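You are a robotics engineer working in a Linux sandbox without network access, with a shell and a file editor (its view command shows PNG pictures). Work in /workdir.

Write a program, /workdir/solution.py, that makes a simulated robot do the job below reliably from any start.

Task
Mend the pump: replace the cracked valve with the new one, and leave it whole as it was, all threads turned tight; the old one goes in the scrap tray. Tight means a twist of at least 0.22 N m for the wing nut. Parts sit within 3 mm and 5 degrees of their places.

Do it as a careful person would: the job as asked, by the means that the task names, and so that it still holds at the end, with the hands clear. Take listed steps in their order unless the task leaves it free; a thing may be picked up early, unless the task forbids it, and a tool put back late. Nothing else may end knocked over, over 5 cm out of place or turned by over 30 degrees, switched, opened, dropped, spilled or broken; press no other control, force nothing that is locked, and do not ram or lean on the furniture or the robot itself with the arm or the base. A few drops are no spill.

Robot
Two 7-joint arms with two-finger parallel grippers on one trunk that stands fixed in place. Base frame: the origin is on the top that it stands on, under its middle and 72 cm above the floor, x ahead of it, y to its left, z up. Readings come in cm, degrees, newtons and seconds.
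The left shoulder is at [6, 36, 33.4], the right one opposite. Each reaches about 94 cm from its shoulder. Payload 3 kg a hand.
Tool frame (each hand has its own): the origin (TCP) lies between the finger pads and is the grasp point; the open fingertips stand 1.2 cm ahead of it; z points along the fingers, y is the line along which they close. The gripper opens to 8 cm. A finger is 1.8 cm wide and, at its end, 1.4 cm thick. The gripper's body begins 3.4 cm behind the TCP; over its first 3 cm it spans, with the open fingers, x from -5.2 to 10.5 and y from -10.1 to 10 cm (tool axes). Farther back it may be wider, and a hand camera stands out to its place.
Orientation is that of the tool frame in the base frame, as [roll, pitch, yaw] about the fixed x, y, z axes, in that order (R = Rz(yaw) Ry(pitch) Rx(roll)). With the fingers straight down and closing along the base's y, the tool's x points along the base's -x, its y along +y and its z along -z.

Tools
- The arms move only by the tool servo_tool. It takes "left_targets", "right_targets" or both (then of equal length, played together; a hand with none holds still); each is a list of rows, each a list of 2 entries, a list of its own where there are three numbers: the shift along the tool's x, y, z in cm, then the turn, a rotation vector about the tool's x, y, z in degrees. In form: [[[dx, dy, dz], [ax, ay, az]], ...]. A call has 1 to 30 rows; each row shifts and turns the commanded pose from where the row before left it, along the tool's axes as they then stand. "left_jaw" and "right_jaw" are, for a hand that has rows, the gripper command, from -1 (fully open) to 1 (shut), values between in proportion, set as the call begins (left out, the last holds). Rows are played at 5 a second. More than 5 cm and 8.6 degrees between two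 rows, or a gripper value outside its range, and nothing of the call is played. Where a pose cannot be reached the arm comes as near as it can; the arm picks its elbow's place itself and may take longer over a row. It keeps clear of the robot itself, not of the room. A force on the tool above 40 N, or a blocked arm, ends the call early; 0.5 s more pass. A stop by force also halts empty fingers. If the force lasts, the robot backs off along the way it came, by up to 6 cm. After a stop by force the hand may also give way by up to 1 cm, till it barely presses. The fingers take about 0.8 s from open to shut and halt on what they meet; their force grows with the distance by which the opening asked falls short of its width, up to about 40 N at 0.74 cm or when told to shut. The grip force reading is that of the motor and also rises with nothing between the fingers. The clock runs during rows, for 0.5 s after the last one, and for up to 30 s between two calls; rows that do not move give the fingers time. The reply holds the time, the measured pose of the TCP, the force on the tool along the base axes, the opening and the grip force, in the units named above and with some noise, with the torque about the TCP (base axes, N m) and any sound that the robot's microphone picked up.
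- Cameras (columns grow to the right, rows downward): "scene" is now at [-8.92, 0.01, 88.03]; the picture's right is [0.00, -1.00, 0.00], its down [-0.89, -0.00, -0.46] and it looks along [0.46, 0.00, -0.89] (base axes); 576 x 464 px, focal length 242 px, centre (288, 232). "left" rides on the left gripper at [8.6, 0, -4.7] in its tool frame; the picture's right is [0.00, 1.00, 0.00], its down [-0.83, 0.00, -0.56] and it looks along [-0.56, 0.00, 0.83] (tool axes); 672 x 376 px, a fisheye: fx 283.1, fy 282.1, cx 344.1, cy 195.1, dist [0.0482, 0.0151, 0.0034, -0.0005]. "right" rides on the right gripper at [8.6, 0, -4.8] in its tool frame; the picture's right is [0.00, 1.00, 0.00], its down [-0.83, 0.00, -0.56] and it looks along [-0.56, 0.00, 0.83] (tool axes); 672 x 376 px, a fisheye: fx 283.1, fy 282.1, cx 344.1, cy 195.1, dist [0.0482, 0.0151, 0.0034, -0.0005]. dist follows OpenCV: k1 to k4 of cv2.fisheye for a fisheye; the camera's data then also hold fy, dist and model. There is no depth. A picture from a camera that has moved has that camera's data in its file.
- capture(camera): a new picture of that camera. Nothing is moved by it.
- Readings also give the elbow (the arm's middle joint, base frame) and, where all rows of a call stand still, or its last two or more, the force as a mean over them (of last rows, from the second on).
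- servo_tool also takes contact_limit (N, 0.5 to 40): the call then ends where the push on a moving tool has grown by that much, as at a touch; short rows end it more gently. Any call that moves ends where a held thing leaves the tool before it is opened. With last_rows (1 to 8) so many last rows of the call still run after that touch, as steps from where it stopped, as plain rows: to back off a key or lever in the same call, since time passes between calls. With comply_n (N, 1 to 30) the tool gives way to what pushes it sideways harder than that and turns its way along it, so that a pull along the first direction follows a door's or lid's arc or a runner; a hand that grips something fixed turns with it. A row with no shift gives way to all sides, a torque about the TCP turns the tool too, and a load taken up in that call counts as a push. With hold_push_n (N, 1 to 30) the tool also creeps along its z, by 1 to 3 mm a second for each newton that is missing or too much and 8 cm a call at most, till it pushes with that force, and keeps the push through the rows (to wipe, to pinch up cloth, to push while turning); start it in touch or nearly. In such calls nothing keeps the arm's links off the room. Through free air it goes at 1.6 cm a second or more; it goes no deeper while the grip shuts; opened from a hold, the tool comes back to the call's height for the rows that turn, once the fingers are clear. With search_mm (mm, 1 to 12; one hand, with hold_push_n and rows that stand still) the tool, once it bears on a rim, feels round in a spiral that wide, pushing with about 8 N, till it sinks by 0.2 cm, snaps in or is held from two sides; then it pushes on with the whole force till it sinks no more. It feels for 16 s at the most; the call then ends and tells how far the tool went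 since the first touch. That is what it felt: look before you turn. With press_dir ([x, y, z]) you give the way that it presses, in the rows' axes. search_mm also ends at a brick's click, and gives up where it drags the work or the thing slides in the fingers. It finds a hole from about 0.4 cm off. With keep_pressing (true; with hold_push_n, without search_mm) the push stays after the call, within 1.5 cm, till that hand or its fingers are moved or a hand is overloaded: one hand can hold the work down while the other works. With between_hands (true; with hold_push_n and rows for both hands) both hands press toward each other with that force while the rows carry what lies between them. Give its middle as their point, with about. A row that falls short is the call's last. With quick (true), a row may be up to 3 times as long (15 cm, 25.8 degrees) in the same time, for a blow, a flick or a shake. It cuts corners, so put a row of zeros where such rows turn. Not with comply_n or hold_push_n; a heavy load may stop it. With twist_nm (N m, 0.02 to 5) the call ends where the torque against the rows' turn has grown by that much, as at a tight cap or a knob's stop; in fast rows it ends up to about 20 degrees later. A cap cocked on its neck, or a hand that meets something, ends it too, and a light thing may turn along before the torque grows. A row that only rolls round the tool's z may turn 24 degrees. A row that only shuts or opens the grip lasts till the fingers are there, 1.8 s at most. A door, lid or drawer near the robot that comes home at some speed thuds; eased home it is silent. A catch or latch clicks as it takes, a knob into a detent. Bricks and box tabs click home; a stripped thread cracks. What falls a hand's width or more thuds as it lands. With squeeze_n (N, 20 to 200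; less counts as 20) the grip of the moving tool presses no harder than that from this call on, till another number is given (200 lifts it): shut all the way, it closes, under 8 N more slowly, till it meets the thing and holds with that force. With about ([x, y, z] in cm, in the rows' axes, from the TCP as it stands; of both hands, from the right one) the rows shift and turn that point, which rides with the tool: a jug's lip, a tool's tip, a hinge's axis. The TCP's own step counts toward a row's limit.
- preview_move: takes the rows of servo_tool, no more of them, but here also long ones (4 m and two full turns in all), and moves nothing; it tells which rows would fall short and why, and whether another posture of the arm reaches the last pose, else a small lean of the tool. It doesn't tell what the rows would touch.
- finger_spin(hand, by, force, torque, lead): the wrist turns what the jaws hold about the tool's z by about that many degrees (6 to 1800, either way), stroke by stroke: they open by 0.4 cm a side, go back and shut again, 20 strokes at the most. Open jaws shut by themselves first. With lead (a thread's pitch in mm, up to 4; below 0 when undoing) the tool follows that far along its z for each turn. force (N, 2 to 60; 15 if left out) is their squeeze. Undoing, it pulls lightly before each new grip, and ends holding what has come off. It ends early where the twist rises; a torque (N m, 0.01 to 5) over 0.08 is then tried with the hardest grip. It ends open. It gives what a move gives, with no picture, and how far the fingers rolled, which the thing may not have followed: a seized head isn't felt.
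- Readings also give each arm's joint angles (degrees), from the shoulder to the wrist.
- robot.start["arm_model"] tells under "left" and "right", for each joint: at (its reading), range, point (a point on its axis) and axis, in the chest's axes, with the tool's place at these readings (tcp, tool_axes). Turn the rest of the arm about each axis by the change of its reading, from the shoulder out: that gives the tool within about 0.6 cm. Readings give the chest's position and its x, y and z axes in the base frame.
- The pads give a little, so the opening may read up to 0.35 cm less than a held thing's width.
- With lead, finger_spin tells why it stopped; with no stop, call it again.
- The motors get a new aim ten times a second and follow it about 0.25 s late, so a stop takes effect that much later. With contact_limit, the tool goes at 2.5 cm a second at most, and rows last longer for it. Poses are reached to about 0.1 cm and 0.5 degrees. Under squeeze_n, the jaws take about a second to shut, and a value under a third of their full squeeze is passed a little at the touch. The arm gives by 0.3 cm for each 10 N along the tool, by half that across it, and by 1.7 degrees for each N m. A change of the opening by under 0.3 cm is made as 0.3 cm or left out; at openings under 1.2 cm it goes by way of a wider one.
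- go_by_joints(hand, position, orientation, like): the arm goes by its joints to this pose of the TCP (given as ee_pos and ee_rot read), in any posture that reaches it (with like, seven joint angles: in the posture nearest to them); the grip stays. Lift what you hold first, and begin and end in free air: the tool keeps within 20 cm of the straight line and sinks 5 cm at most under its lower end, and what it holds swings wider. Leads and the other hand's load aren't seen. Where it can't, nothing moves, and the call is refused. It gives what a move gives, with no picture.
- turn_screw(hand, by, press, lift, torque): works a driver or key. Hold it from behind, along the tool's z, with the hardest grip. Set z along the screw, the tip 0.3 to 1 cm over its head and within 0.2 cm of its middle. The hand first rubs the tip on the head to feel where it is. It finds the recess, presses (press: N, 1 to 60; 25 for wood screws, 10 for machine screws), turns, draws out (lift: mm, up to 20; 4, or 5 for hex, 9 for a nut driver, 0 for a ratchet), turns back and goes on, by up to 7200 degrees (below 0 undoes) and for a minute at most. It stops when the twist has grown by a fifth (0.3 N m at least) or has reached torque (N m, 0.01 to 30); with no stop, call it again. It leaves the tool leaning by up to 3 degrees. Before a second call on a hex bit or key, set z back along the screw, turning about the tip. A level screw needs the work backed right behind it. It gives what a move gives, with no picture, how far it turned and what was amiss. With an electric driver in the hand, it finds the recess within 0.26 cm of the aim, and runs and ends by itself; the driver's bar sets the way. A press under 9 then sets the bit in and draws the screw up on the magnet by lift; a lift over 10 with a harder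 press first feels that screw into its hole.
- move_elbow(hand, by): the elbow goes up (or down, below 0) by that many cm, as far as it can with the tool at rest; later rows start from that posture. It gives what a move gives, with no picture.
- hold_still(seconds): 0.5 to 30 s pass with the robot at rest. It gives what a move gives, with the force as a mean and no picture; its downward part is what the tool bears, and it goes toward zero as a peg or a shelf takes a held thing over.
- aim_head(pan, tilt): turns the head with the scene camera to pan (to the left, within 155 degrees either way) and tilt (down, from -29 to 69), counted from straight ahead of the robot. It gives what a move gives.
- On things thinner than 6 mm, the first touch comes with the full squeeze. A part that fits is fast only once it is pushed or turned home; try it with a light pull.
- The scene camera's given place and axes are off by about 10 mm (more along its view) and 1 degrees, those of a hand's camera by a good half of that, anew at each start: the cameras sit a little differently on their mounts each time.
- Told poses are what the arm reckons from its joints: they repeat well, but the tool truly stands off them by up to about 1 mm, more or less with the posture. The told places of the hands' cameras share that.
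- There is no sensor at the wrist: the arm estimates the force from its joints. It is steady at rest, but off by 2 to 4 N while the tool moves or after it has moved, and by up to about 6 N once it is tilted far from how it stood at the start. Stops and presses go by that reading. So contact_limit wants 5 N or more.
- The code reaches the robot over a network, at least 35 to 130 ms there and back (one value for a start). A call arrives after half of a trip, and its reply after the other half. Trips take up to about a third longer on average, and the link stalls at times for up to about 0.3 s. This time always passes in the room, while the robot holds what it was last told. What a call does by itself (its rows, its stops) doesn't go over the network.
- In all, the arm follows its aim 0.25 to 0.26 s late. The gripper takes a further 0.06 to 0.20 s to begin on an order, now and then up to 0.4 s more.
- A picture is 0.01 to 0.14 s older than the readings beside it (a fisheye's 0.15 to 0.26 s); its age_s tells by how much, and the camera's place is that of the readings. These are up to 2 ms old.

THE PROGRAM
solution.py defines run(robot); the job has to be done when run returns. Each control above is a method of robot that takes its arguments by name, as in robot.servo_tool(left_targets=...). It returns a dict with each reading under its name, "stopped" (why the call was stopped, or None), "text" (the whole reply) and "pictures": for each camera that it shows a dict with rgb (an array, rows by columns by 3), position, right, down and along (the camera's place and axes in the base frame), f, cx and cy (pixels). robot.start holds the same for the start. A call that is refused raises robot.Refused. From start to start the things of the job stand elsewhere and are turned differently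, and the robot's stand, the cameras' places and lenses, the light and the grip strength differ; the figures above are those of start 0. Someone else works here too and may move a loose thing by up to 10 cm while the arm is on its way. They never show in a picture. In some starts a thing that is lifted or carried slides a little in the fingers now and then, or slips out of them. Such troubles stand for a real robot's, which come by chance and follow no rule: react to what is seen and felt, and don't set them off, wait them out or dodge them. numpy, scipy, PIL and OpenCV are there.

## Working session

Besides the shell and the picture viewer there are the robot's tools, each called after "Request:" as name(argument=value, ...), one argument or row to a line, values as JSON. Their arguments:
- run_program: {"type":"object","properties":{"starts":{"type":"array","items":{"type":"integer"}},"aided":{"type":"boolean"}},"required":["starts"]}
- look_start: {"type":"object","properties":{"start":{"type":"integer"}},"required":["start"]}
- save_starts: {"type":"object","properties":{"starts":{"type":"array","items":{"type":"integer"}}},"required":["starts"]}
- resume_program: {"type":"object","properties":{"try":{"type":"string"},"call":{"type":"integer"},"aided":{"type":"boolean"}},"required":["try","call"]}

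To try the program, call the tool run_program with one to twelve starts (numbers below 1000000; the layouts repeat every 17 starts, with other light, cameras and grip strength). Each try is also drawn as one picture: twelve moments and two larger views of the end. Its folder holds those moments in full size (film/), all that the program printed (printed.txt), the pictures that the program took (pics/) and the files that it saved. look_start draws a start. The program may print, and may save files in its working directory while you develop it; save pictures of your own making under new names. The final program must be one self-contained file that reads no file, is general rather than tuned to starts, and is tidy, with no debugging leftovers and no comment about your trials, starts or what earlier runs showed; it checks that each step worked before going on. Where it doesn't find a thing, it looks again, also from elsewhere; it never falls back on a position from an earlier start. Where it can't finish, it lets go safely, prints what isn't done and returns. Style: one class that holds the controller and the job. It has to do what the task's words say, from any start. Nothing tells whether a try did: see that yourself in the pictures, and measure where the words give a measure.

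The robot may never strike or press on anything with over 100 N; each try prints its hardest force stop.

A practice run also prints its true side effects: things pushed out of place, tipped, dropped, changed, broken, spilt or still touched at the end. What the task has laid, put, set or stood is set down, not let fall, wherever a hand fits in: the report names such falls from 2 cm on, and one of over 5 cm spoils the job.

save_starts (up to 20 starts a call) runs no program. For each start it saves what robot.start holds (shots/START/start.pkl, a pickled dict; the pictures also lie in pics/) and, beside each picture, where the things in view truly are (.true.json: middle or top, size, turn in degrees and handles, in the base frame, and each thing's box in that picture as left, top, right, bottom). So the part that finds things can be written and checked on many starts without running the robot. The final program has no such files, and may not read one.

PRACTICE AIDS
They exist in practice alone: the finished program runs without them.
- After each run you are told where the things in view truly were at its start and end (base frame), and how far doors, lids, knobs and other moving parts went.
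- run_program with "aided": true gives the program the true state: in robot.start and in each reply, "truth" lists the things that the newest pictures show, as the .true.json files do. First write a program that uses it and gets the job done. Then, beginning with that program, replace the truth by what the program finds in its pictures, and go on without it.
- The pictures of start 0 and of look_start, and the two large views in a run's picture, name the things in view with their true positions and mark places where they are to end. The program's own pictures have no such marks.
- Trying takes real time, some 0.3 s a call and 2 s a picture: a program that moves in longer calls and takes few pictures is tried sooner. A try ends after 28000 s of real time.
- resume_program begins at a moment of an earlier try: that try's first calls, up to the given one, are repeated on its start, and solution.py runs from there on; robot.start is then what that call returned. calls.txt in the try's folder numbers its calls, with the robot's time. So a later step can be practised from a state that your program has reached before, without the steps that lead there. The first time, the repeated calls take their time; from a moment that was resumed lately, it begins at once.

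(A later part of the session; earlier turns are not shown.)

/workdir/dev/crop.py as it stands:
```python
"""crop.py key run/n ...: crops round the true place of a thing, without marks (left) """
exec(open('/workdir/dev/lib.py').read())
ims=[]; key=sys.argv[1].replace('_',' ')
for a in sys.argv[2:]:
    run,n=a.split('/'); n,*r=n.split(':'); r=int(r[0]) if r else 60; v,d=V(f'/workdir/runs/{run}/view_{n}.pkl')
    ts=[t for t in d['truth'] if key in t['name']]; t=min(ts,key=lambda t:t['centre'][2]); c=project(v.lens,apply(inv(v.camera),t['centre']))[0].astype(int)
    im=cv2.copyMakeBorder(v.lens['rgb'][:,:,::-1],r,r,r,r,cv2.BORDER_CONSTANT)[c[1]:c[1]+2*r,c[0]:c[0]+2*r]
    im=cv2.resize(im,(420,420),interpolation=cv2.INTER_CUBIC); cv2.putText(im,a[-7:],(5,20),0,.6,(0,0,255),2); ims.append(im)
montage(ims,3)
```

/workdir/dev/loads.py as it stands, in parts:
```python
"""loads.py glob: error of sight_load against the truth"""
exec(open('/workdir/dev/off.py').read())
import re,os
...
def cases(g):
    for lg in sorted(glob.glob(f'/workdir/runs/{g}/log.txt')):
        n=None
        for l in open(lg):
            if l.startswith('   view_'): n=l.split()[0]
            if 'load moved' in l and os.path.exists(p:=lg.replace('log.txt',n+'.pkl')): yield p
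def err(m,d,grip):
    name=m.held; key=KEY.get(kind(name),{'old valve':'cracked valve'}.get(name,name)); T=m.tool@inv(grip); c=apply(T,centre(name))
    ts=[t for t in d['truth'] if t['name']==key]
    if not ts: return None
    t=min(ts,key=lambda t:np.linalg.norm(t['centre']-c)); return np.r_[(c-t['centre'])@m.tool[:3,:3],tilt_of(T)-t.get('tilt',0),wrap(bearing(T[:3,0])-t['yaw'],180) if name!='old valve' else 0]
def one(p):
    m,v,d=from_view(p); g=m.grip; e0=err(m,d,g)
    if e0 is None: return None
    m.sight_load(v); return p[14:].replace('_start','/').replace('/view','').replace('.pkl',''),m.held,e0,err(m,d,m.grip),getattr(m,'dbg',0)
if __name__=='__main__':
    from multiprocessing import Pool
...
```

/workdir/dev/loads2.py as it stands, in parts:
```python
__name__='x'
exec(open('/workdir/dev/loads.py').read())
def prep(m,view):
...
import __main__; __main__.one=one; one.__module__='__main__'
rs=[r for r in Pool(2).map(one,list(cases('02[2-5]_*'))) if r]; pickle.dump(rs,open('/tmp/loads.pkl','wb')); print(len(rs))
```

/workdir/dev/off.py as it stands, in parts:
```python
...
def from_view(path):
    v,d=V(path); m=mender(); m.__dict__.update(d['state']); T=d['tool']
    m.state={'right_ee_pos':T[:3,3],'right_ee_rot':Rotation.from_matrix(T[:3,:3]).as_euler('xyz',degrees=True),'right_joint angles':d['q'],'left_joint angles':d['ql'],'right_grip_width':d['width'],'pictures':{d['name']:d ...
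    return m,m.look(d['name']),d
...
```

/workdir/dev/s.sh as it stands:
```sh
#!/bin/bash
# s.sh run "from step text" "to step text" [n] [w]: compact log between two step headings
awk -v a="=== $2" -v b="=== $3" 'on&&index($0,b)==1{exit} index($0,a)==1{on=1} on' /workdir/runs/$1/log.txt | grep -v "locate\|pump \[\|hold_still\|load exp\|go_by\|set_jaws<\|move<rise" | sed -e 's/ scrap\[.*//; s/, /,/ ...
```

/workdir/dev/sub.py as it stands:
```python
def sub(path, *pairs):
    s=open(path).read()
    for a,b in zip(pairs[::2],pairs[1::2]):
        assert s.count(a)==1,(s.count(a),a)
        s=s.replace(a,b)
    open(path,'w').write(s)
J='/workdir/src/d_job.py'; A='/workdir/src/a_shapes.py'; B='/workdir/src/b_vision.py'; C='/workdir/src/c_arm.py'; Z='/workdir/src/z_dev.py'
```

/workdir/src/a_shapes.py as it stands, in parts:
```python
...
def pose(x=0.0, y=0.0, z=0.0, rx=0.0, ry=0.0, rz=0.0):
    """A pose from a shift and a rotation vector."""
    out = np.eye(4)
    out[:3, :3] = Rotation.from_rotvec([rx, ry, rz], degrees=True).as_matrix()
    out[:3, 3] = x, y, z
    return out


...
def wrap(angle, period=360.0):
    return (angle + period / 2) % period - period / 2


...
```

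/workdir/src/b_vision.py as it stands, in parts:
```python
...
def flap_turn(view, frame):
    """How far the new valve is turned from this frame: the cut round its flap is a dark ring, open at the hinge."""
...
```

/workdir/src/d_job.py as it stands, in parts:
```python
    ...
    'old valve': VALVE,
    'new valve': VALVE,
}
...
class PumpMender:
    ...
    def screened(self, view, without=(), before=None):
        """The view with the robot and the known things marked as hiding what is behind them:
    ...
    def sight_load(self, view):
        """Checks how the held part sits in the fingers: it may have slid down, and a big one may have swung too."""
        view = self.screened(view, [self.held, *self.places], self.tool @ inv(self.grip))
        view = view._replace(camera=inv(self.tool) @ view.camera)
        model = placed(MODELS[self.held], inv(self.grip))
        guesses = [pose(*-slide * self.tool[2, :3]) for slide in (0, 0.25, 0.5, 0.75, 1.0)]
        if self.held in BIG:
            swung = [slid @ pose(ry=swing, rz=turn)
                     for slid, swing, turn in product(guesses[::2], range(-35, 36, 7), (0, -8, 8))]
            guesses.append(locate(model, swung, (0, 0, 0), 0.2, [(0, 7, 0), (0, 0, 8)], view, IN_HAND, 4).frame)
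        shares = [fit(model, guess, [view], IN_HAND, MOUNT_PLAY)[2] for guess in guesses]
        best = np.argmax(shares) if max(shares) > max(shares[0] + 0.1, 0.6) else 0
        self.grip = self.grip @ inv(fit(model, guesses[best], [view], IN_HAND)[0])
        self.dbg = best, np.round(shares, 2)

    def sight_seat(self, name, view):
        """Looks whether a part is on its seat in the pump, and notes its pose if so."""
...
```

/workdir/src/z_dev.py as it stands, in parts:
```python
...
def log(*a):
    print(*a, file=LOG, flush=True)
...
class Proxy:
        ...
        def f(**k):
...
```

```bash
cd /workdir; cat > dev/flaps.py <<'EOF'
exec(open('/workdir/dev/off.py').read())
import os
def cases(g):
    for lg in sorted(glob.glob(f'/workdir/runs/{g}/log.txt')):
        n=None
        for l in open(lg):
            if l.startswith('   view_'): n,cam=l.split()[:2]
            if ('sight new valve [' in l or 'seat new valve [' in l) and cam=='right' and os.path.exists(p:=lg.replace('log.txt',n+'.pkl')): yield p,'seat' in l
def one(a):
    p,seat=a
    try: m,v,d=from_view(p)
    except Exception as e: return None
    t=[t for t in d['truth'] if t['name']=='new valve']
    if not t or t[0].get('tilt',0)>10: return None
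    t=t[0]
    if seat:
        m.sight_seat('new valve',v); T=m.places['new valve']; w=m.screened(v,['new valve',*m.fitted],T)
    else:
        T=[f for f in d['fits'] if f[0]=='new valve'][-1][2][0]; w=m.screened(v,['new valve','tray'],T)
    T=pose(*T[:3,3])
    return p[14:].replace('_start','/').replace('/view','').replace('.pkl',''),seat,t['yaw'],T,w._replace(colours=None,robot=None)
if __name__=='__main__':
    from multiprocessing import Pool
    rs=[r for r in Pool(2).map(one,list(cases('02[2-5]_*'))) if r]
    pickle.dump([(p,s,y,T,tuple(w._replace(image=None))) for p,s,y,T,w in rs],open('/tmp/flaps.pkl','wb'))
    for p,s,y,T,w in rs:
        print(p,'S' if s else 'T',round(float(wrap(flap_turn(w,T)-y))),'d%.0f'%np.linalg.norm(T[:3,3]-w.camera[:3,3]),end=' | ')
EOF
export OMP_NUM_THREADS=1; python dev/flaps.py; cat dev/lib.py
```

```text
022/120_19 T -149 d39 | 022/121_17 T 126 d40 | 022/121_426 T -180 d15 | 022/121_431 T -180 d16 | 022/121_441 T 179 d24 | 022/121_446 T -180 d15 | 022/121_471 S 179 d25 | 022/122_19 T 96 d40 | 022/124_17 T -20 d42 | 022/124_291 T -179 d15 | 022/124_296 T -180 d15 | 022/124_306 T -180 d30 | 022/124_311 T -180 d15 | 022/124_335 S -180 d25 | 022/125_17 T 11 d39 | 022/126_17 T -129 d40 | 022/127_17 T 123 d41 | 022/127_198 T -180 d15 | 022/127_203 T -179 d16 | 022/127_218 T -179 d16 | 022/127_223 T -178 d16 | 022/127_239 T -178 d16 | 022/127_244 T -178 d16 | 022/127_259 T -178 d16 | 022/127_264 T -178 d16 | 022/127_279 T -179 d16 | 022/127_284 T -179 d16 | 022/127_302 T -178 d16 | 022/127_307 T -178 d16 | 022/127_322 T -179 d16 | 022/127_327 T -178 d16 | 022/127_342 T -179 d16 | 022/127_347 T -179 d16 | 022/127_362 T -178 d16 | 022/127_367 T -179 d16 | 022/127_382 T -179 d16 | 022/127_387 T -179 d16 | 022/127_403 T -178 d16 | 022/127_408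 T -178 d16 | 022/127_423 T -179 d16 | 022/127_428 T -179 d16 | 022/127_443 T -179 d16 | 022/127_448 T -178 d16 | 022/127_464 T -179 d16 | 022/127_469 T -178 d16 | 022/127_484 T -179 d16 | 022/127_489 T -178 d16 | 022/127_505 T -178 d16 | 022/127_510 T -178 d16 | 022/127_525 T -178 d16 | 022/127_530 T -178 d16 | 022/127_545 T -178 d16 | 022/127_550 T -179 d16 | 022/127_565 T -178 d16 | 022/127_570 T -178 d16 | 022/127_585 T -178 d16 | 022/127_590 T -178 d16 | 022/128_19 T 102 d39 | 022/128_606 T -179 d15 | 022/128_611 T -178 d15 | 022/128_622 T -179 d25 | 022/128_627 T -179 d15 | 022/128_642 T -179 d15 | 022/128_647 T -179 d15 | 022/128_662 T -179 d15 | 022/128_667 T -180 d15 | 022/128_682 T -179 d15 | 022/128_687 T -179 d15 | 022/128_702 T -179 d15 | 022/128_707 T -179 d15 | 022/128_723 T -179 d15 | 022/128_728 T -179 d15 | 022/128_743 T -179 d15 | 022/128_748 T -179 d15 | 022/128_763 T -179 d15 | 022/128_768 T -179 d15 | 022/128_783 T -178 d15 | 022/128_788 T -179 d15 | 022/128_803 T -180 d15 | 022/128_808 T -179 d15 | 022/128_824 T -179 d15 | 022/128_829 T -179 d15 | 022/128_845 T -179 d15 | 022/128_850 T -178 d15 | 022/128_865 T -180 d15 | 022/128_870 T -180 d15 | 022/128_885 T -179 d15 | 022/128_890 T -179 d15 | 022/128_905 T -179 d15 | 022/128_910 T -179 d15 | 022/129_17 T -63 d40 | 022/129_365 T 179 d15 | 022/130_17 T 81 d40 | 022/130_444 T 179 d15 | 022/130_449 T -180 d15 | 022/130_461 T -176 d36 | 022/130_466 T 179 d15 | 022/130_488 S -180 d25 | 022/131_17 T -18 d40 | 022/131_323 T -180 d15 | 022/131_329 T -179 d15 | 022/131_341 T -180 d36 | 022/131_346 T -180 d15 | 022/131_387 T -179 d15 | 022/131_392 T -178 d15 | 023/132_337 T 163 d70 | 023/132_344 T -36 d16 | 023/132_355 T -177 d14 | 023/132_360 T -179 d16 | 023/132_383 S 179 d25 | 023/134_20 T 176 d40 | 023/135_20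 T 153 d40 | 023/135_266 T 179 d16 | 023/135_282 T 179 d16 | 023/135_287 T 179 d16 | 023/135_299 T -180 d31 | 023/135_304 T -180 d16 | 023/135_326 S 178 d26 | 023/136_18 T 87 d41 | 023/136_190 T -180 d16 | 023/136_203 T 178 d18 | 023/136_208 T -180 d16 | 023/136_229 S 179 d26 | 023/137_20 T -149 d39 | 023/138_24 T 179 d43 | 023/139_18 T 96 d40 | 023/140_20 T -46 d39 | 023/141_18 T -20 d42 | 023/141_193 T -179 d17 | 023/141_198 T -179 d16 | 023/141_209 T 24 d28 | 023/141_214 T -174 d16 | 023/141_230 T 179 d16 | 023/141_235 T -180 d16 | 023/141_255 S -179 d27 | 023/142_18 T 11 d39 | 023/143_18 T 178 d39 | 023/143_220 T -180 d15 | 023/143_236 T -180 d15 | 023/143_241 T -179 d15 | 023/143_253 T -180 d30 | 023/143_258 T -179 d15 | 023/143_279 S -180 d24 | 024/142_244 T -180 d16 | 024/142_249 T -180 d16 | 024/142_273 S -180 d26 | 025/144_173 T -180 d17 | 025/144_185 T -180 d22 | 025/144_190 T -180 d17 | 025/144_205 T -179 d17 | 025/144_210 T -179 d17 | 025/144_232 S 179 d26 | 025/145_20 T 107 d39 | 025/145_203 T -180 d16 | 025/145_219 T -180 d16 | 025/145_226 T 179 d16 | 025/145_250 S 178 d26 | 025/146_20 T -63 d39 | 025/146_206 T -179 d15 | 025/146_236 T 179 d16 | 025/146_241 T -180 d15 | 025/146_264 S -179 d25 | 025/147_20 T 81 d40 | 025/147_171 T 174 d15 | 025/147_176 T -180 d15 | 025/147_197 S 179 d25 | 025/148_18 T -18 d40 | 025/148_260 T -180 d17 | 025/148_266 T -179 d17 | 025/148_277 T -180 d32 | 025/148_282 T -179 d17 | 025/148_303 S -180 d26 | 025/149_24 T -169 d50 | 025/149_172 T 163 d16 | 025/149_188 T -179 d16 | 025/149_193 T -179 d16 | 025/149_219 S -180 d26 | 025/150_18 T 159 d70 | 025/150_181 T 159 d94 | 025/150_183 T 159 d93 | 025/150_199 T -161 d55 | 025/150_230 T -180 d50 | 025/150_237 T -179 d15 | 025/150_262 S -179 d25 | 025/151_20 T 176 d40 | 025/151_174 T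 -179 d17 | 025/151_179 T -180 d17 | 025/151_195 T -179 d17 | 025/151_200 T -180 d17 | 025/151_225 S -180 d27 | 025/152_20 T 153 d40 | 025/152_191 T 179 d15 | 025/152_215 S -180 d25 | 025/153_20 T -63 d41 | 025/153_175 T -180 d16 | 025/153_192 T 179 d15 | 025/153_197 T -180 d15 | 025/153_220 S 179 d25 | 025/154_20 T -149 d39 | 025/154_176 T 179 d16 | 025/154_197 S -180 d26 | 025/155_18 T 126 d40 | import pickle,json,sys,glob,time
exec(''.join(open(f'/workdir/src/{n}.py').read() for n in ('a_shapes','b_vision','c_arm')))
np.set_printoptions(precision=2,suppress=True,linewidth=200)
def L(p): return pickle.load(open(p,'rb'))
def told(p):
    T=np.eye(4); T[:3,:3]=Rotation.from_matrix(np.column_stack([p['right'],p['down'],p['along']])).as_matrix(); T[:3,3]=p['position']; return T
def grid(*spans):
    return np.stack(np.meshgrid(*spans,indexing='ij'),-1).reshape(-1,len(spans))
def mkview(p,mount=np.eye(4),clouds=(),table=None):
    im=cv2.GaussianBlur(p['rgb'].astype(np.float32),(0,0),0.6); C=told(p)@mount
    v=View(p,C,im,None,(),shadow_mask(p,C,clouds))
    if table is None:
        cells,seen=in_sight(v,grid(np.arange(0,46,1.),np.arange(-40,20,1.),[0]))
        table=np.median(tints(im[cells][seen]),0)
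    return v._replace(colours=colour_chances(im,table,25 if 'dist' in p else 7)),table
def draw(v,items,s=2,col=(255,0,255)):
    im=cv2.resize(v.lens['rgb'][:,:,::-1],None,fx=s,fy=s,interpolation=cv2.INTER_CUBIC)
    for model,T in items:
        ln=outline(model,T,v,3/s*1.5); P=apply(T,ln.points); px,_=project(v.lens,apply(inv(v.camera),P))
        for u in px[in_sight(v,P)[1]]: cv2.circle(im,tuple(np.round(((u+.5)*s-.5)*16).astype(int)),10,col,-1,cv2.LINE_AA,4)
    return im
PAL={'table':(180,200,200),'green':(0,200,0),'wood':(30,80,140),'brass':(0,230,255),'orange':(0,120,255),'rust':(0,0,200),'rubber':(120,0,120),'steel':(255,120,0),'paper':(255,255,255)}
def classes(v): return sum(v.colours[k][...,None]*np.array(c) for k,c in PAL.items() if k in v.colours).astype(np.uint8)
def montage(ims,cols,out='/tmp/a.png'):
    H=max(i.shape[0] for i in ims); W=max(i.shape[1] for i in ims); M=np.zeros((H*((len(ims)+cols-1)//cols),W*cols,3),np.uint8)
    for k,i in enumerate(ims): M[H*(k//cols):H*(k//cols)+i.shape[0],W*(k%cols):W*(k%cols)+i.shape[1]]=i
    cv2.imwrite(out,M)
def things(i):
    d={}
    for t in json.load(open(f'/workdir/shots/{i}/pics/000_scene.true.json'))['things']: d.setdefault(t['name'],t)
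    return d
PUMP=MODELS['board']+MODELS['foot']+placed(MODELS['barrel'],pose(z=5.4))+placed(MODELS['plunger'],pose(z=9.9))
def robot_clouds(st):
    out=list(MAST)
    for h,M in(('right',np.eye(4)),('left',MIRROR)):
        c=ball_centres(M@link_frames(st[h+'_joint angles'])); out+=[p+r*BALL_CORNERS for p,r,l in zip(c,BALL_RADIUS,BALL_LINK)]
    return out
def clouds(model,T): return [apply(T,p.corners) for p in model]
def spots(x0,x1,y0,y1,s): return grid(np.arange(x0,x1+.01,s),np.arange(y0,y1+.01,s),[0])
def toolT(p):
    T=np.eye(4); T[:3,:3]=p['tool'][1]; T[:3,3]=p['tool'][0]; return T
def finger_clouds(tool,w): return [apply(tool@pose(rz=a)@pose(y=w/2),q.corners) for a in(0,180) for q in MODELS['finger']]
def cube(h,s,hz=0): return grid(np.arange(-h,h+.001,s),np.arange(-h,h+.001,s),np.arange(-hz,hz+.001,s))
def V(path):
    d=L(path); p=d['lens']; im=cv2.GaussianBlur(p['rgb'].astype(np.float32),(0,0),0.6)
    v=View(p,d['camera'],im,None,d['robot'],shadow_mask(p,d['camera'],d['robot']))
    t=d['state']['table_tints'][d['name']]
    return v._replace(colours=colour_chances(im,t,25 if 'dist' in p else 7)),d
```

```bash
cd /workdir; cat > /tmp/e1.py <<'EOF'
exec(open('/workdir/dev/sub.py').read())
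sub(J,"max(shares[0] + 0.1, 0.6) else 0","max(shares[0] + 0.1, 0.4 if self.held == 'barrel' else 0.6) else 0")
sub('/workdir/dev/loads.py',"    m,v,d=from_view(p); g=m.grip; e0=err(m,d,g)\n","    m,v,d=from_view(p); g=m.grip\n    if len(sys.argv)>2 and m.held not in sys.argv[2:]: return None\n    e0=err(m,d,g)\n")
EOF
python /tmp/e1.py; export OMP_NUM_THREADS=1; time python dev/loads.py '02[0-5]_*' barrel; grep -h "view_.*right.*cra\[" runs/025_start144/log.txt | head -1 | grep -o "cra\[[^ ]*"; grep -h "view_.*right.*new\[" runs/025_start144/log.txt | grep -o "new\[[^ ]*" | tail -1
```

```text
023/132_203 barrel [ -1.9   0.3  -1.7 -29.4  31.8] -> [-0.1  0.3 -0.2  0.9 -2.4] BAD 5 [0.15 0.14 0.1  0.1  0.12 0.5 ]
023/132_413 barrel [ 0.7  0.2 -0.9 -6.4  6. ] -> [-0.2  0.3 -0.2  3.6  5. ] BAD 5 [0.18 0.16 0.25 0.21 0.2  0.46]
023/135_356 barrel [  2.7   0.2  -0.5 -23.5   9.1] -> [-0.1  0.2 -0.   0.5  3.4]  5 [0.21 0.22 0.23 0.23 0.22 0.59]
023/135_377 barrel [ -1.9  -0.2  -1.7 -27.  -30.4] -> [-0.2 -0.3 -0.3 -0.1 -1.2] BAD 5 [0.09 0.14 0.09 0.14 0.11 0.6 ]
025/146_297 barrel [ -1.2   0.2  -3.4 -28.1  14.7] -> [ 0.5  0.3 -0.3 -7.2  2.7] BAD 5 [0.27 0.26 0.33 0.3  0.32 0.43]
025/146_317 barrel [-0.   0.1  0.1 -0.1 -8. ] -> [-0.   0.1  0.1  0.1 -8.2] BAD 0 [0.16 0.19 0.19 0.14 0.2  0.22]
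73 6 5
cra[12.0,15.0,6.0]/-90/0
new[12.0,15.0,6.1]/-91/0
real	1m33.669s
user	2m53.737s
sys	0m2.278s
```

```bash
cd /workdir; ls runs/025_start155 | head -20; ls runs/025_start155/film; K=plu dev/s.sh 025_start155 "take out the plunger" "zzz" 60 200
```

```text
calls.txt
film
film.png
log.txt
pics
printed.txt
snap_0.pkl
snap_116.pkl
snap_159.pkl
snap_18.pkl
snap_32.pkl
snap_77.pkl
solution.py
view_1.pkl
view_104.pkl
view_109.pkl
view_114.pkl
view_118.pkl
view_123.pkl
view_128.pkl
00_0s.png
01_11s.png
02_37s.png
03_63s.png
04_86s.png
05_129s.png
06_166s.png
07_223s.png
08_265s.png
09_331s.png
10_419s.png
11_485s.png
=== take out the plunger (snap_18) t=20.7 cpu=7
#20 25.7 reach 7 {jaw-0.12} p[12.0,15.04,37.31] r[-180.0,0.0,-89.5] F[-1.5,-2.0,-0.5] Tz-0.14 w4.5 
 reach [12.04 15.04 24.8 ] yaw 91 lean [ 0. -0.] room 1.3 of 6
 view_23 plunger[12.0,15.0,17.9]/-90/0
#24 28.6 move<take<pull_out 5 p[12.09,15.08,27.78] r[179.9,0.0,-89.5] F[0.3,0.0,-0.3] Tz-0.02 w4.5 
#25 30.4 take<pull_out<bring 3 {lim12} p[12.16,15.05,24.88] r[-180.0,0.0,-89.5] F[-0.2,0.3,-0.1] Tz-0.01 w4.5 
#26 31.5 take<pull_out<bring 1 {jaw1.0} p[12.15,15.05,24.88] r[-180.0,0.0,-89.5] F[-0.3,0.4,-0.4] Tz-0.02 w1.73 
#27 37.3 pull_out<bring<go 26 {lim25} p[12.15,14.98,35.27] r[-180.0,0.0,-89.5] F[0.3,0.2,-2.3] Tz-0.06 w1.73 
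#28 38.2 move<pull_out<bring 2 p[12.16,15.1,37.34] r[-180.0,0.1,-89.5] F[-0.7,0.0,-2.6] Tz0.09 w1.73 
#30 43.1 reach 21 p[42.25,-20.44,22.52] r[-179.9,0.4,-97.8] F[0.3,0.1,-0.2] Tz-0.1 w0.0 STOP stopped in row 17 : the held thing left the tool; 
!!! RuntimeError('the plunger slipped out of the fingers') ['bring:1432','put_aside:1234','reach:838','approach:1568','approach:828','travel:676','play:667','call:648']
#31 45.2 back_off<<module><_run_code 8 p[42.16,-20.46,37.33] r[-179.8,0.2,-97.8] F[1.1,-0.8,-0.1] Tz-0.09 w0.0 
=== take out the plunger (snap_32) t=46.4 cpu=8
 view_34 plunger[58.5,-13.9,3.1]/-78/163
 sight plunger NONE upset
#36 53.1 outlooks 8 {jaw1.0} p[41.24,-28.29,22.01] r[-179.9,0.2,-97.8] F[-0.9,0.2,0.2] Tz0.1 w0.0 
 reach [ 41.2 -28.26 22. ] yaw 82 lean [0. 0.] room 4.0 of 9
 view_39 plunger[58.5,-13.9,3.1]/-78/163
 sight plunger NONE upset
 reach NONE of 9 best room -0.3
#41 67.7 outlooks 19 {jaw1.0} p[35.93,-15.48,21.94] r[-179.8,0.2,142.1] F[0.2,-0.8,-0.2] Tz0.01 w0.0 
 reach [ 35.97 -15.44 22. ] yaw 322 lean [0. 0.] room 4.0 of 9
 view_46 plunger[58.5,-13.9,3.1]/-78/163
 sight plunger NONE upset
#48 86.4 outlooks 30 {jaw1.0} p[29.84,-14.39,31.92] r[-179.9,0.0,-9.9] F[1.0,-0.9,-0.6] Tz-0.14 w0.0 
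 reach [ 29.88 -14.39 32. ] yaw 170 lean [-0. -0.] room 4.0 of 9
 view_53 plunger[58.5,-13.9,3.1]/-78/163
 sight plunger NONE upset
#55 102.0 outlooks 10 {jaw1.0} p[27.99,2.08,31.9] r[179.8,-0.2,-59.9] F[-0.6,0.0,-1.4] Tz0.06 w0.0 
 reach [28. 2.07 32. ] yaw 120 lean [-0. -0.] room 4.0 of 9
 view_58 plunger[58.5,-13.9,3.1]/-78/163
 sight plunger NONE upset
#60 116.2 outlooks 19 {jaw1.0} p[29.97,-11.95,31.98] r[179.7,0.1,179.9] F[-1.5,2.2,-0.5] Tz0.05 w0.0 
 reach [ 30. -12. 32.] yaw 0 lean [0. 0.] room 4.0 of 9
 view_65 plunger[58.5,-13.9,3.1]/-78/163
 sight plunger NONE upset
#67 132.1 outlooks 13 {jaw1.0} p[26.88,-25.28,31.87] r[179.8,0.1,104.8] F[0.5,1.6,0.1] Tz0.02 w0.0 
 reach [ 26.93 -25.27 32. ] yaw 285 lean [ 0. -0.] room 4.0 of 9
 view_70 plunger[58.5,-13.9,3.1]/-78/163
 sight plunger NONE upset
#72 146.5 outlooks 19 {jaw1.0} p[31.83,9.9,32.06] r[179.8,-0.4,-130.1] F[0.1,-1.6,-0.6] Tz-0.05 w0.0 
 reach [31.86 9.87 32. ] yaw 50 lean [-0. 0.] room 4.0 of 9
 view_75 plunger[58.5,-13.9,3.1]/-78/163
 sight plunger NONE upset
!!! RuntimeError('cannot find the plunger') ['bring:1422','trace:1027','find:1010']
#76 156.9 back_off<<module><_run_code 1 p[31.85,9.88,32.06] r[179.8,-0.3,-130.2] F[0.3,-1.6,-0.8] Tz-0.04 w0.0 
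=== take out the plunger (snap_77) t=157.8 cpu=74
 view_79 plunger[58.5,-13.9,3.1]/-78/163
 sight plunger NONE upset
#81 165.9 outlooks 15 {jaw1.0} p[37.09,-26.46,21.97] r[-180.0,0.1,-130.1] F[0.5,-0.6,-0.3] Tz0.01 w0.0 
 reach [ 37.13 -26.45 22. ] yaw 50 lean [0. 0.] room 4.0 of 9
 view_84 plunger[58.5,-13.9,3.1]/-78/163
 sight plunger NONE upset
 reach NONE of 9 best room -2.6
#86 179.5 outlooks 15 {jaw1.0} p[36.69,-14.67,21.94] r[-179.9,0.3,134.8] F[0.6,-1.2,-0.8] Tz-0.03 w0.0 
 reach [ 36.65 -14.66 22. ] yaw 315 lean [0. 0.] room 4.0 of 9
 view_89 plunger[58.5,-13.9,3.1]/-78/163
 sight plunger NONE upset
#91 197.6 outlooks 30 {jaw1.0} p[29.95,-14.38,32.01] r[-179.7,0.2,-10.0] F[0.5,-0.6,-0.7] Tz-0.02 w0.0 
 reach [ 29.88 -14.39 32. ] yaw 170 lean [-0. -0.] room 4.0 of 9
```

View /workdir/runs/025_start155/film/03_63s.png

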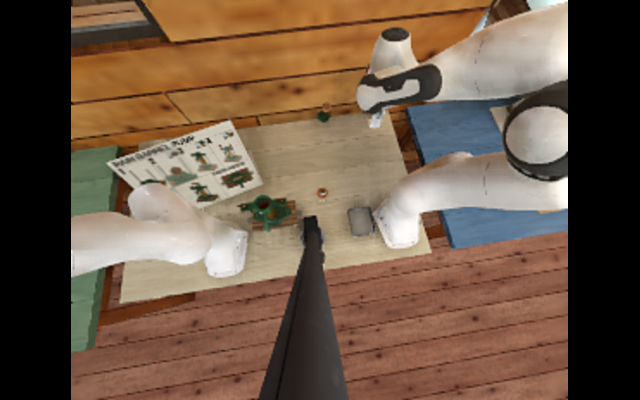

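```bash
cd /workdir; python dev/crop.py plunger 025_start155/46:90 025_start155/65:90 025_start155/34:90; grep -h "slipped out" -B1 runs/0[12]*/log.txt | grep STOP | sed 's/ r\[.*STOP stopped in//; s/: the held.*//' | cut -c1-110 | tail -40
```

```text
#115 174.7 reach<reach<set_down 18  p[27.21, 14.35, 25.16] row 6 (right hand)
#78 126.2 reach<reach<set_down 13  p[32.9, 0.79, 25.24] row 8 (right hand)
#135 197.5 move<pull_out<bring 8  p[16.97, 9.98, 28.93] row 5 (right hand)
#324 446.8 approach<approach<outlooks 21  p[35.4, -20.45, 24.61] row 13 (right hand)
#75 110.9 approach<approach<reach 13  p[32.19, 1.22, 25.19] row 8 (right hand)
#95 129.9 approach<approach<reach 6  p[33.92, -0.02, 6.82] row 6 (right hand)
#128 183.7 approach<approach<reach 14  p[37.01, 7.99, 17.76] row 11 (right hand)
#77 120.3 approach<approach<reach 12  p[31.48, 3.09, 25.04] row 6 (right hand)
#104 168.2 approach<approach<reach 16  p[33.5, 11.88, 12.81] row 6 (right hand)
#189 295.7 set_down<put_aside<bring 4 {'contact_limit': 6} p[34.24, 0.56, 3.35] row 1 (right hand)
#100 150.8 move<rise<pick 2  p[26.32, -9.62, 4.82] row 2 (right hand)
#220 351.4 approach<approach<reach 16  p[49.2, -18.78, 17.41] row 5 (right hand)
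#188 286.1 approach<approach<reach 2  p[43.1, -15.73, 13.12] row 2 (right hand): the force on the tool passed 
#127 198.4 approach<approach<reach 7  p[11.98, 21.39, 25.19] row 1 (right hand)
#369 567.8 approach<approach<insert 14  p[26.09, 4.45, 25.27] row 9 (right hand)
#525 783.4 approach<approach<insert 28  p[37.97, -42.15, 30.71] row 4 (right hand)
#80 123.6 move<set_down<put_aside 4 {'contact_limit': 15} p[35.99, 1.98, 2.54] row 4 (right hand)
#338 545.5 approach<approach<insert 17  p[35.41, 5.99, 12.77] row 8 (right hand)
#483 748.4 approach<approach<insert 21  p[38.45, -8.1, 26.15] row 10 (right hand)
#76 123.6 approach<approach<reach 16  p[33.99, 2.04, 5.58] row 16 (right hand)
#171 271.9 approach<approach<reach 26  p[23.61, -2.08, 24.29] row 13 (right hand)
#30 44.8 approach<approach<reach 22  p[41.29, -7.27, 26.75] row 13 (right hand)
#65 96.7 approach<approach<reach 23  p[42.3, -37.82, 5.54] row 1 (right hand)
#109 171.6 approach<approach<reach 16  p[42.07, -27.15, 11.32] row 4 (right hand)
#272 442.3 approach<approach<insert 20  p[33.7, 13.6, 24.41] row 8 (right hand)
#32 47.8 approach<approach<reach 21  p[42.19, -30.01, 19.18] row 21 (right hand)
#30 43.1 approach<approach<reach 21  p[42.25, -20.44, 22.52] row 17 (right hand)
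```

View /tmp/a.png

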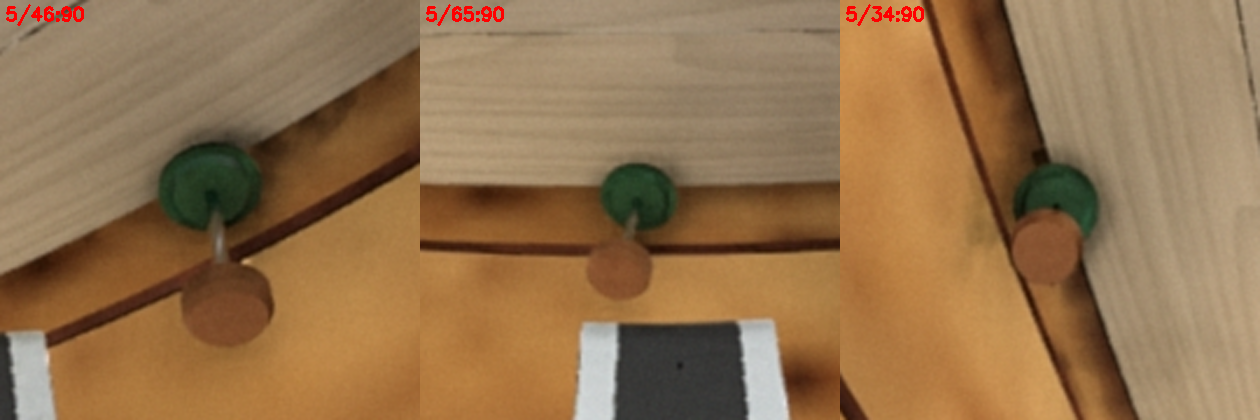

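```bash
cd /workdir; cat dev/mock.py; cat dev/mockfall.py; grep -n "reach \[" runs/025_start155/log.txt | head -3
```

```text
"""kinematic mock: checks planning only"""
import sys,json,pickle,time,traceback,inspect
exec(''.join(open(f'/workdir/src/{n}.py').read() for n in ('a_shapes','b_vision','c_arm','d_job')))
np.set_printoptions(precision=1,suppress=True,linewidth=200)
def things(i):
    d={}
    for t in json.load(open(f'/workdir/shots/{i}/pics/000_scene.true.json'))['things']: d.setdefault(t['name'],t)
    return d
class Robot:
    class Refused(Exception): pass
    def __init__(s,i):
        s.start=pickle.load(open(f'/workdir/shots/{i}/start.pkl','rb')); s.q={h:np.array(s.start[h+'_joint angles']) for h in ('left','right')}; s.w={'left':8,'right':8}; s.t=0; s.lim=np.array(s.start['arm_model']['right']['range']); s.next_w=0; s.tz=0
    def out(s,stopped=None):
        o={'stopped':stopped,'text':''}
        for h in s.q:
            T=sided(h,link_frames(s.q[h])[8])
            o.update({h+'_ee_pos':T[:3,3],h+'_ee_rot':Rotation.from_matrix(T[:3,:3]).as_euler('xyz',degrees=True),h+'_joint angles':s.q[h],h+'_grip_width':s.w[h],h+'_contact_force':[0,0,0],h+'_ft_torque':[0,0,s.tz],h+'_finger_force':0})
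        return o
    def servo_tool(s,**k):
        h='left' if 'left_targets' in k else 'right'; rows=k[h+'_targets']; jaw=k.get(h+'_jaw')
        T=sided(h,link_frames(s.q[h])[8]); assert len(rows)<=30
        for a,b in rows:
            assert np.linalg.norm(a)<=5 and np.linalg.norm(b)<=8.6,(a,b)
            T=T@pose(*a,*b); s.q[h]=follow(s.q[h][None],sided(h,T)[None],s.lim,4)[0][0]; s.t+=.2
        s.t+=.6; s.tz+=.1
        if jaw is not None: s.w[h]=max(4*(1-jaw),s.next_w if jaw==1 else 0); s.tz=0
        return s.out()
    def preview_move(s,**k): return {'text':'ok'}
    def hold_still(s,**k): s.t+=.5; return s.out()
    def go_by_joints(s,hand,position,orientation,like):
        s.q[hand]=np.array(like); s.nj=getattr(s,'nj',0)+1; assert np.linalg.norm(sided(hand,link_frames(like)[8])[:3,3]-position)<.5
        s.t+=3; return s.out()
class M(PumpMender):
    def __init__(s,i):
        super().__init__(Robot(i)); s.d=things(i); s.i=i; s.log=[]; s.rng=np.random.default_rng(i); s.asides=0; s.high={}
    def look(s,camera='right'): return None
    def survey(s):
        d=s.d; s.place_pump(pose(*d['pump plunger']['centre'][:2],0,rz=90)); s.park_left_arm()
        for n in NUTS: s.places[n]=up(s.places[n],-.72)
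        for yaw in (70,160,115):
            above=s.places['foot'][:3,3]
            s.reach([[hand_at(above+(0,0,34),yaw+turn)@pose(x=back)] for back in(4,8,12) for turn in(0,-15,15)],0.5*np.arange(9),8.0)
        s.places['leaflet']=pose(*d['leaflet']['centre'][:2],0,rz=d['leaflet']['yaw']+180); s.places['new valve']=pose(*d['new valve']['centre'][:2],rz=d['new valve']['yaw']+180); s.places['tray']=pose(*d['scrap']['top'][:2],0,rz=d['scrap']['yaw'])
        s.bare=lattice((14,27,0),1)+(38,-17,0); s.wall=s.places['foot'][0,3]+43.5
    def sight_pump(s,v): pass
    def sight_load(s,v): pass
    def sight_seat(s,name,v):
        if name in s.released: s.places[name]=s.released[name]
        return True
    def crank(s,hand,start,end,*a,**k):
        r=super().crank(hand,start,end,*a,**k); n=min(NUTS,key=lambda n:np.linalg.norm((s.seat(n)-hand)[:2,3]))
        s.places[n]=pose(*s.seat(n)[:2,3],19.62 if end>start else 18.9,rz=heading(hand)+360*end+np.sign(end-start)*(35+s.rng.uniform(-15,15))); return r
    def sight(s,name,*a):
        if name in s.released:
            T=s.released[name]; t=tilt_of(T); c=apply(T,s.skins[name].mean(0))*(1,1,0); ax=bearing(T[:3,2])+90
            if t<{'nut':38,'valve':75}.get(kind(name),8): s.places[name]=s.resting(name,pose(rz=bearing(T[:3,0])),c); s.upset.discard(name)
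            else: r=min(LOOSE[kind(name)].rests,key=lambda r:abs(r[0]-t)); s.places[name]=s.resting(name,pose(rz=ax)@pose(rx=r[0])@pose(rz=r[1]),c)
        return True
    def travel(s,poses,**k):
        if s.held: s.high.setdefault(s.held,[]).extend([f'{np.mean(poses,0)[2,3]:.0f}/{len(poses)}'] if len(poses)>5 and level_gap(poses[0],poses[-1])>8 else [])
        super().travel(poses,**k)
    def take(s,name,goal,*a):
        s.robot.next_w=PARTS[name].width; g=super().take(name,goal,*a); s.robot.next_w=0; return g
    def put_aside(s):
        s.asides+=1; n=s.held; super().put_aside(); s.__dict__.setdefault('spots',{})[n]=','.join(f'{x:.0f}' for x in s.released[n][:2,3])
    def approach(s,routes,costs,opening,touching=(),**k):
        t=time.time(); who=[f.function for f in inspect.stack(0)[1:4] if f.function!='reach'][0]
        i=super().approach(routes,costs,opening,touching,**k)
        if i is None: s.log.append(f'   {who:10s} {str(s.held):9s} NONE best room {s.rooms_along(routes,opening,touching).max():.1f}')
        else:
            g=min(routes[i],key=lambda T:round(T[2,3],2)); r=s.rehearse(s.joints[None],[routes[i]],opening,touching).min()
            s.log.append(f'   {who:10s} {str(s.held):9s} {g[:3,3]} yaw {heading(g)%360:.0f}->{heading(routes[i][-1])%360:.0f} lean {twist(inv(hand_at((0,0,0),heading(g)))@g)[3:5]} room {r:.1f} q {s.joints.round()} t {s.robot.t:.0f} cpu {time.time()-t:.1f}')
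            s.q3=max(getattr(s,'q3',0),abs(s.joints[2])); s.worst=min(getattr(s,'worst',9),r)
        if '-v' in sys.argv: print(s.log.pop(),flush=True)
        return i
def one(i):
    m=M(i)
    try:
        for w,f in m.steps(): f()
        return f"{i} ok {round(m.robot.t)} worst {m.worst:.1f} reposes {getattr(m.robot,'nj',0)} qmax3 {m.q3:.0f} asides {m.asides} none {[l.split()[0] for l in m.log if 'NONE' in l]} high {' '.join(','.join(v) for v in m.high.values())} {[m.spots[k] for k in m.spots]} cpu {time.process_time():.0f}"
    except RuntimeError as e: return f"{i} FAIL {e} {[f.name for f in traceback.extract_tb(e.__traceback__)][2:]}\n"+'\n'.join(m.log[-2:])
if __name__=='__main__':
    from multiprocessing import Pool
    ids=[int(a) for a in sys.argv[1:] if a!='-v']
    for r in (Pool(2,maxtasksperchild=1).map(one,ids,1) if len(ids)>1 else map(one,ids)): print(r)
"""mockfall.py part n: planning of the recovery from random rests"""
import sys
exec(open('/workdir/dev/mock.py').read().split("def one(i)")[0])
ORDER=['plunger','near nut','far nut','barrel','old valve']
def one(a):
    name,k=a; rng=np.random.default_rng(k); m=M(k%17); m.survey(); m.log=[]
    for n in ORDER[:ORDER.index(name)+1] if name in ORDER else ORDER:
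        m.fitted.remove(n); m.places[n]=pose(*PARTS[n].aside,0)@pose(x=-4*(n=='near nut'),y=-7*(n=='near nut'))
    if name=='new valve': m.places['old valve']=m.places['tray']
    rest=LOOSE[kind(name)].rests[k%len(LOOSE[kind(name)].rests)]; m.places.pop(name); tree=m.surface()
    while True:
        spot=(*(m.places['foot'][:2,3]+rng.uniform((0,-30),(32,8))),0); T=m.resting(name,pose(rz=rng.uniform(0,360))@pose(rx=rest[0])@pose(rz=rest[1]),spot); P=apply(T,m.skins[name])
        if tree.query(P)[0].min()>.5 and MAST_SURFACE.query(P)[0].min()>.5 and m.floor(np.array(spot))==0: break
    m.places[name]=T; m.upset.add(name); m.slipped.add(name); m.trail=[m.tool]; t0=m.robot.t; seq=[]
    let_go=m.let_go
    def lg(w): seq.append(f'{tilt_of(m.tool@inv(m.grip)):.0f}'); let_go(w)
    m.let_go=lg
    head=f'{name} {k} rest {rest} at {np.round(spot[:2]-m.places["foot"][:2,3])} top {bearing(T[:3,2]):.0f}'
    try:
        m.bring(name,m.stands_aside,m.put_aside); return f'ok {head} {seq} {m.robot.t-t0:.0f}s'
    except RuntimeError as e: return f'FAIL {head} {seq} {e} | '+' | '.join(l.split('NONE')[1] for l in m.log if 'NONE' in l)[:80]
if __name__=='__main__':
    from multiprocessing import Pool
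    ks=range(int(sys.argv[2])) if len(sys.argv)==3 else [int(x) for x in sys.argv[2:] if x!='-v']
    for r in Pool(2,maxtasksperchild=1).map(one,[(sys.argv[1].replace('_',' '),k) for k in ks],1): print(r)
7:      reach [11.94 11.53 34.  ] yaw 70 lean [-0.  0.] room 4.0 of 9 cpu 0.3
11:      reach [15.69 13.91 34.  ] yaw 160 lean [0. 0.] room 4.0 of 9 cpu 0.3
15:      reach [13.6 11.3 34. ] yaw 115 lean [-0.  0.] room 4.0 of 9 cpu 0.3
```

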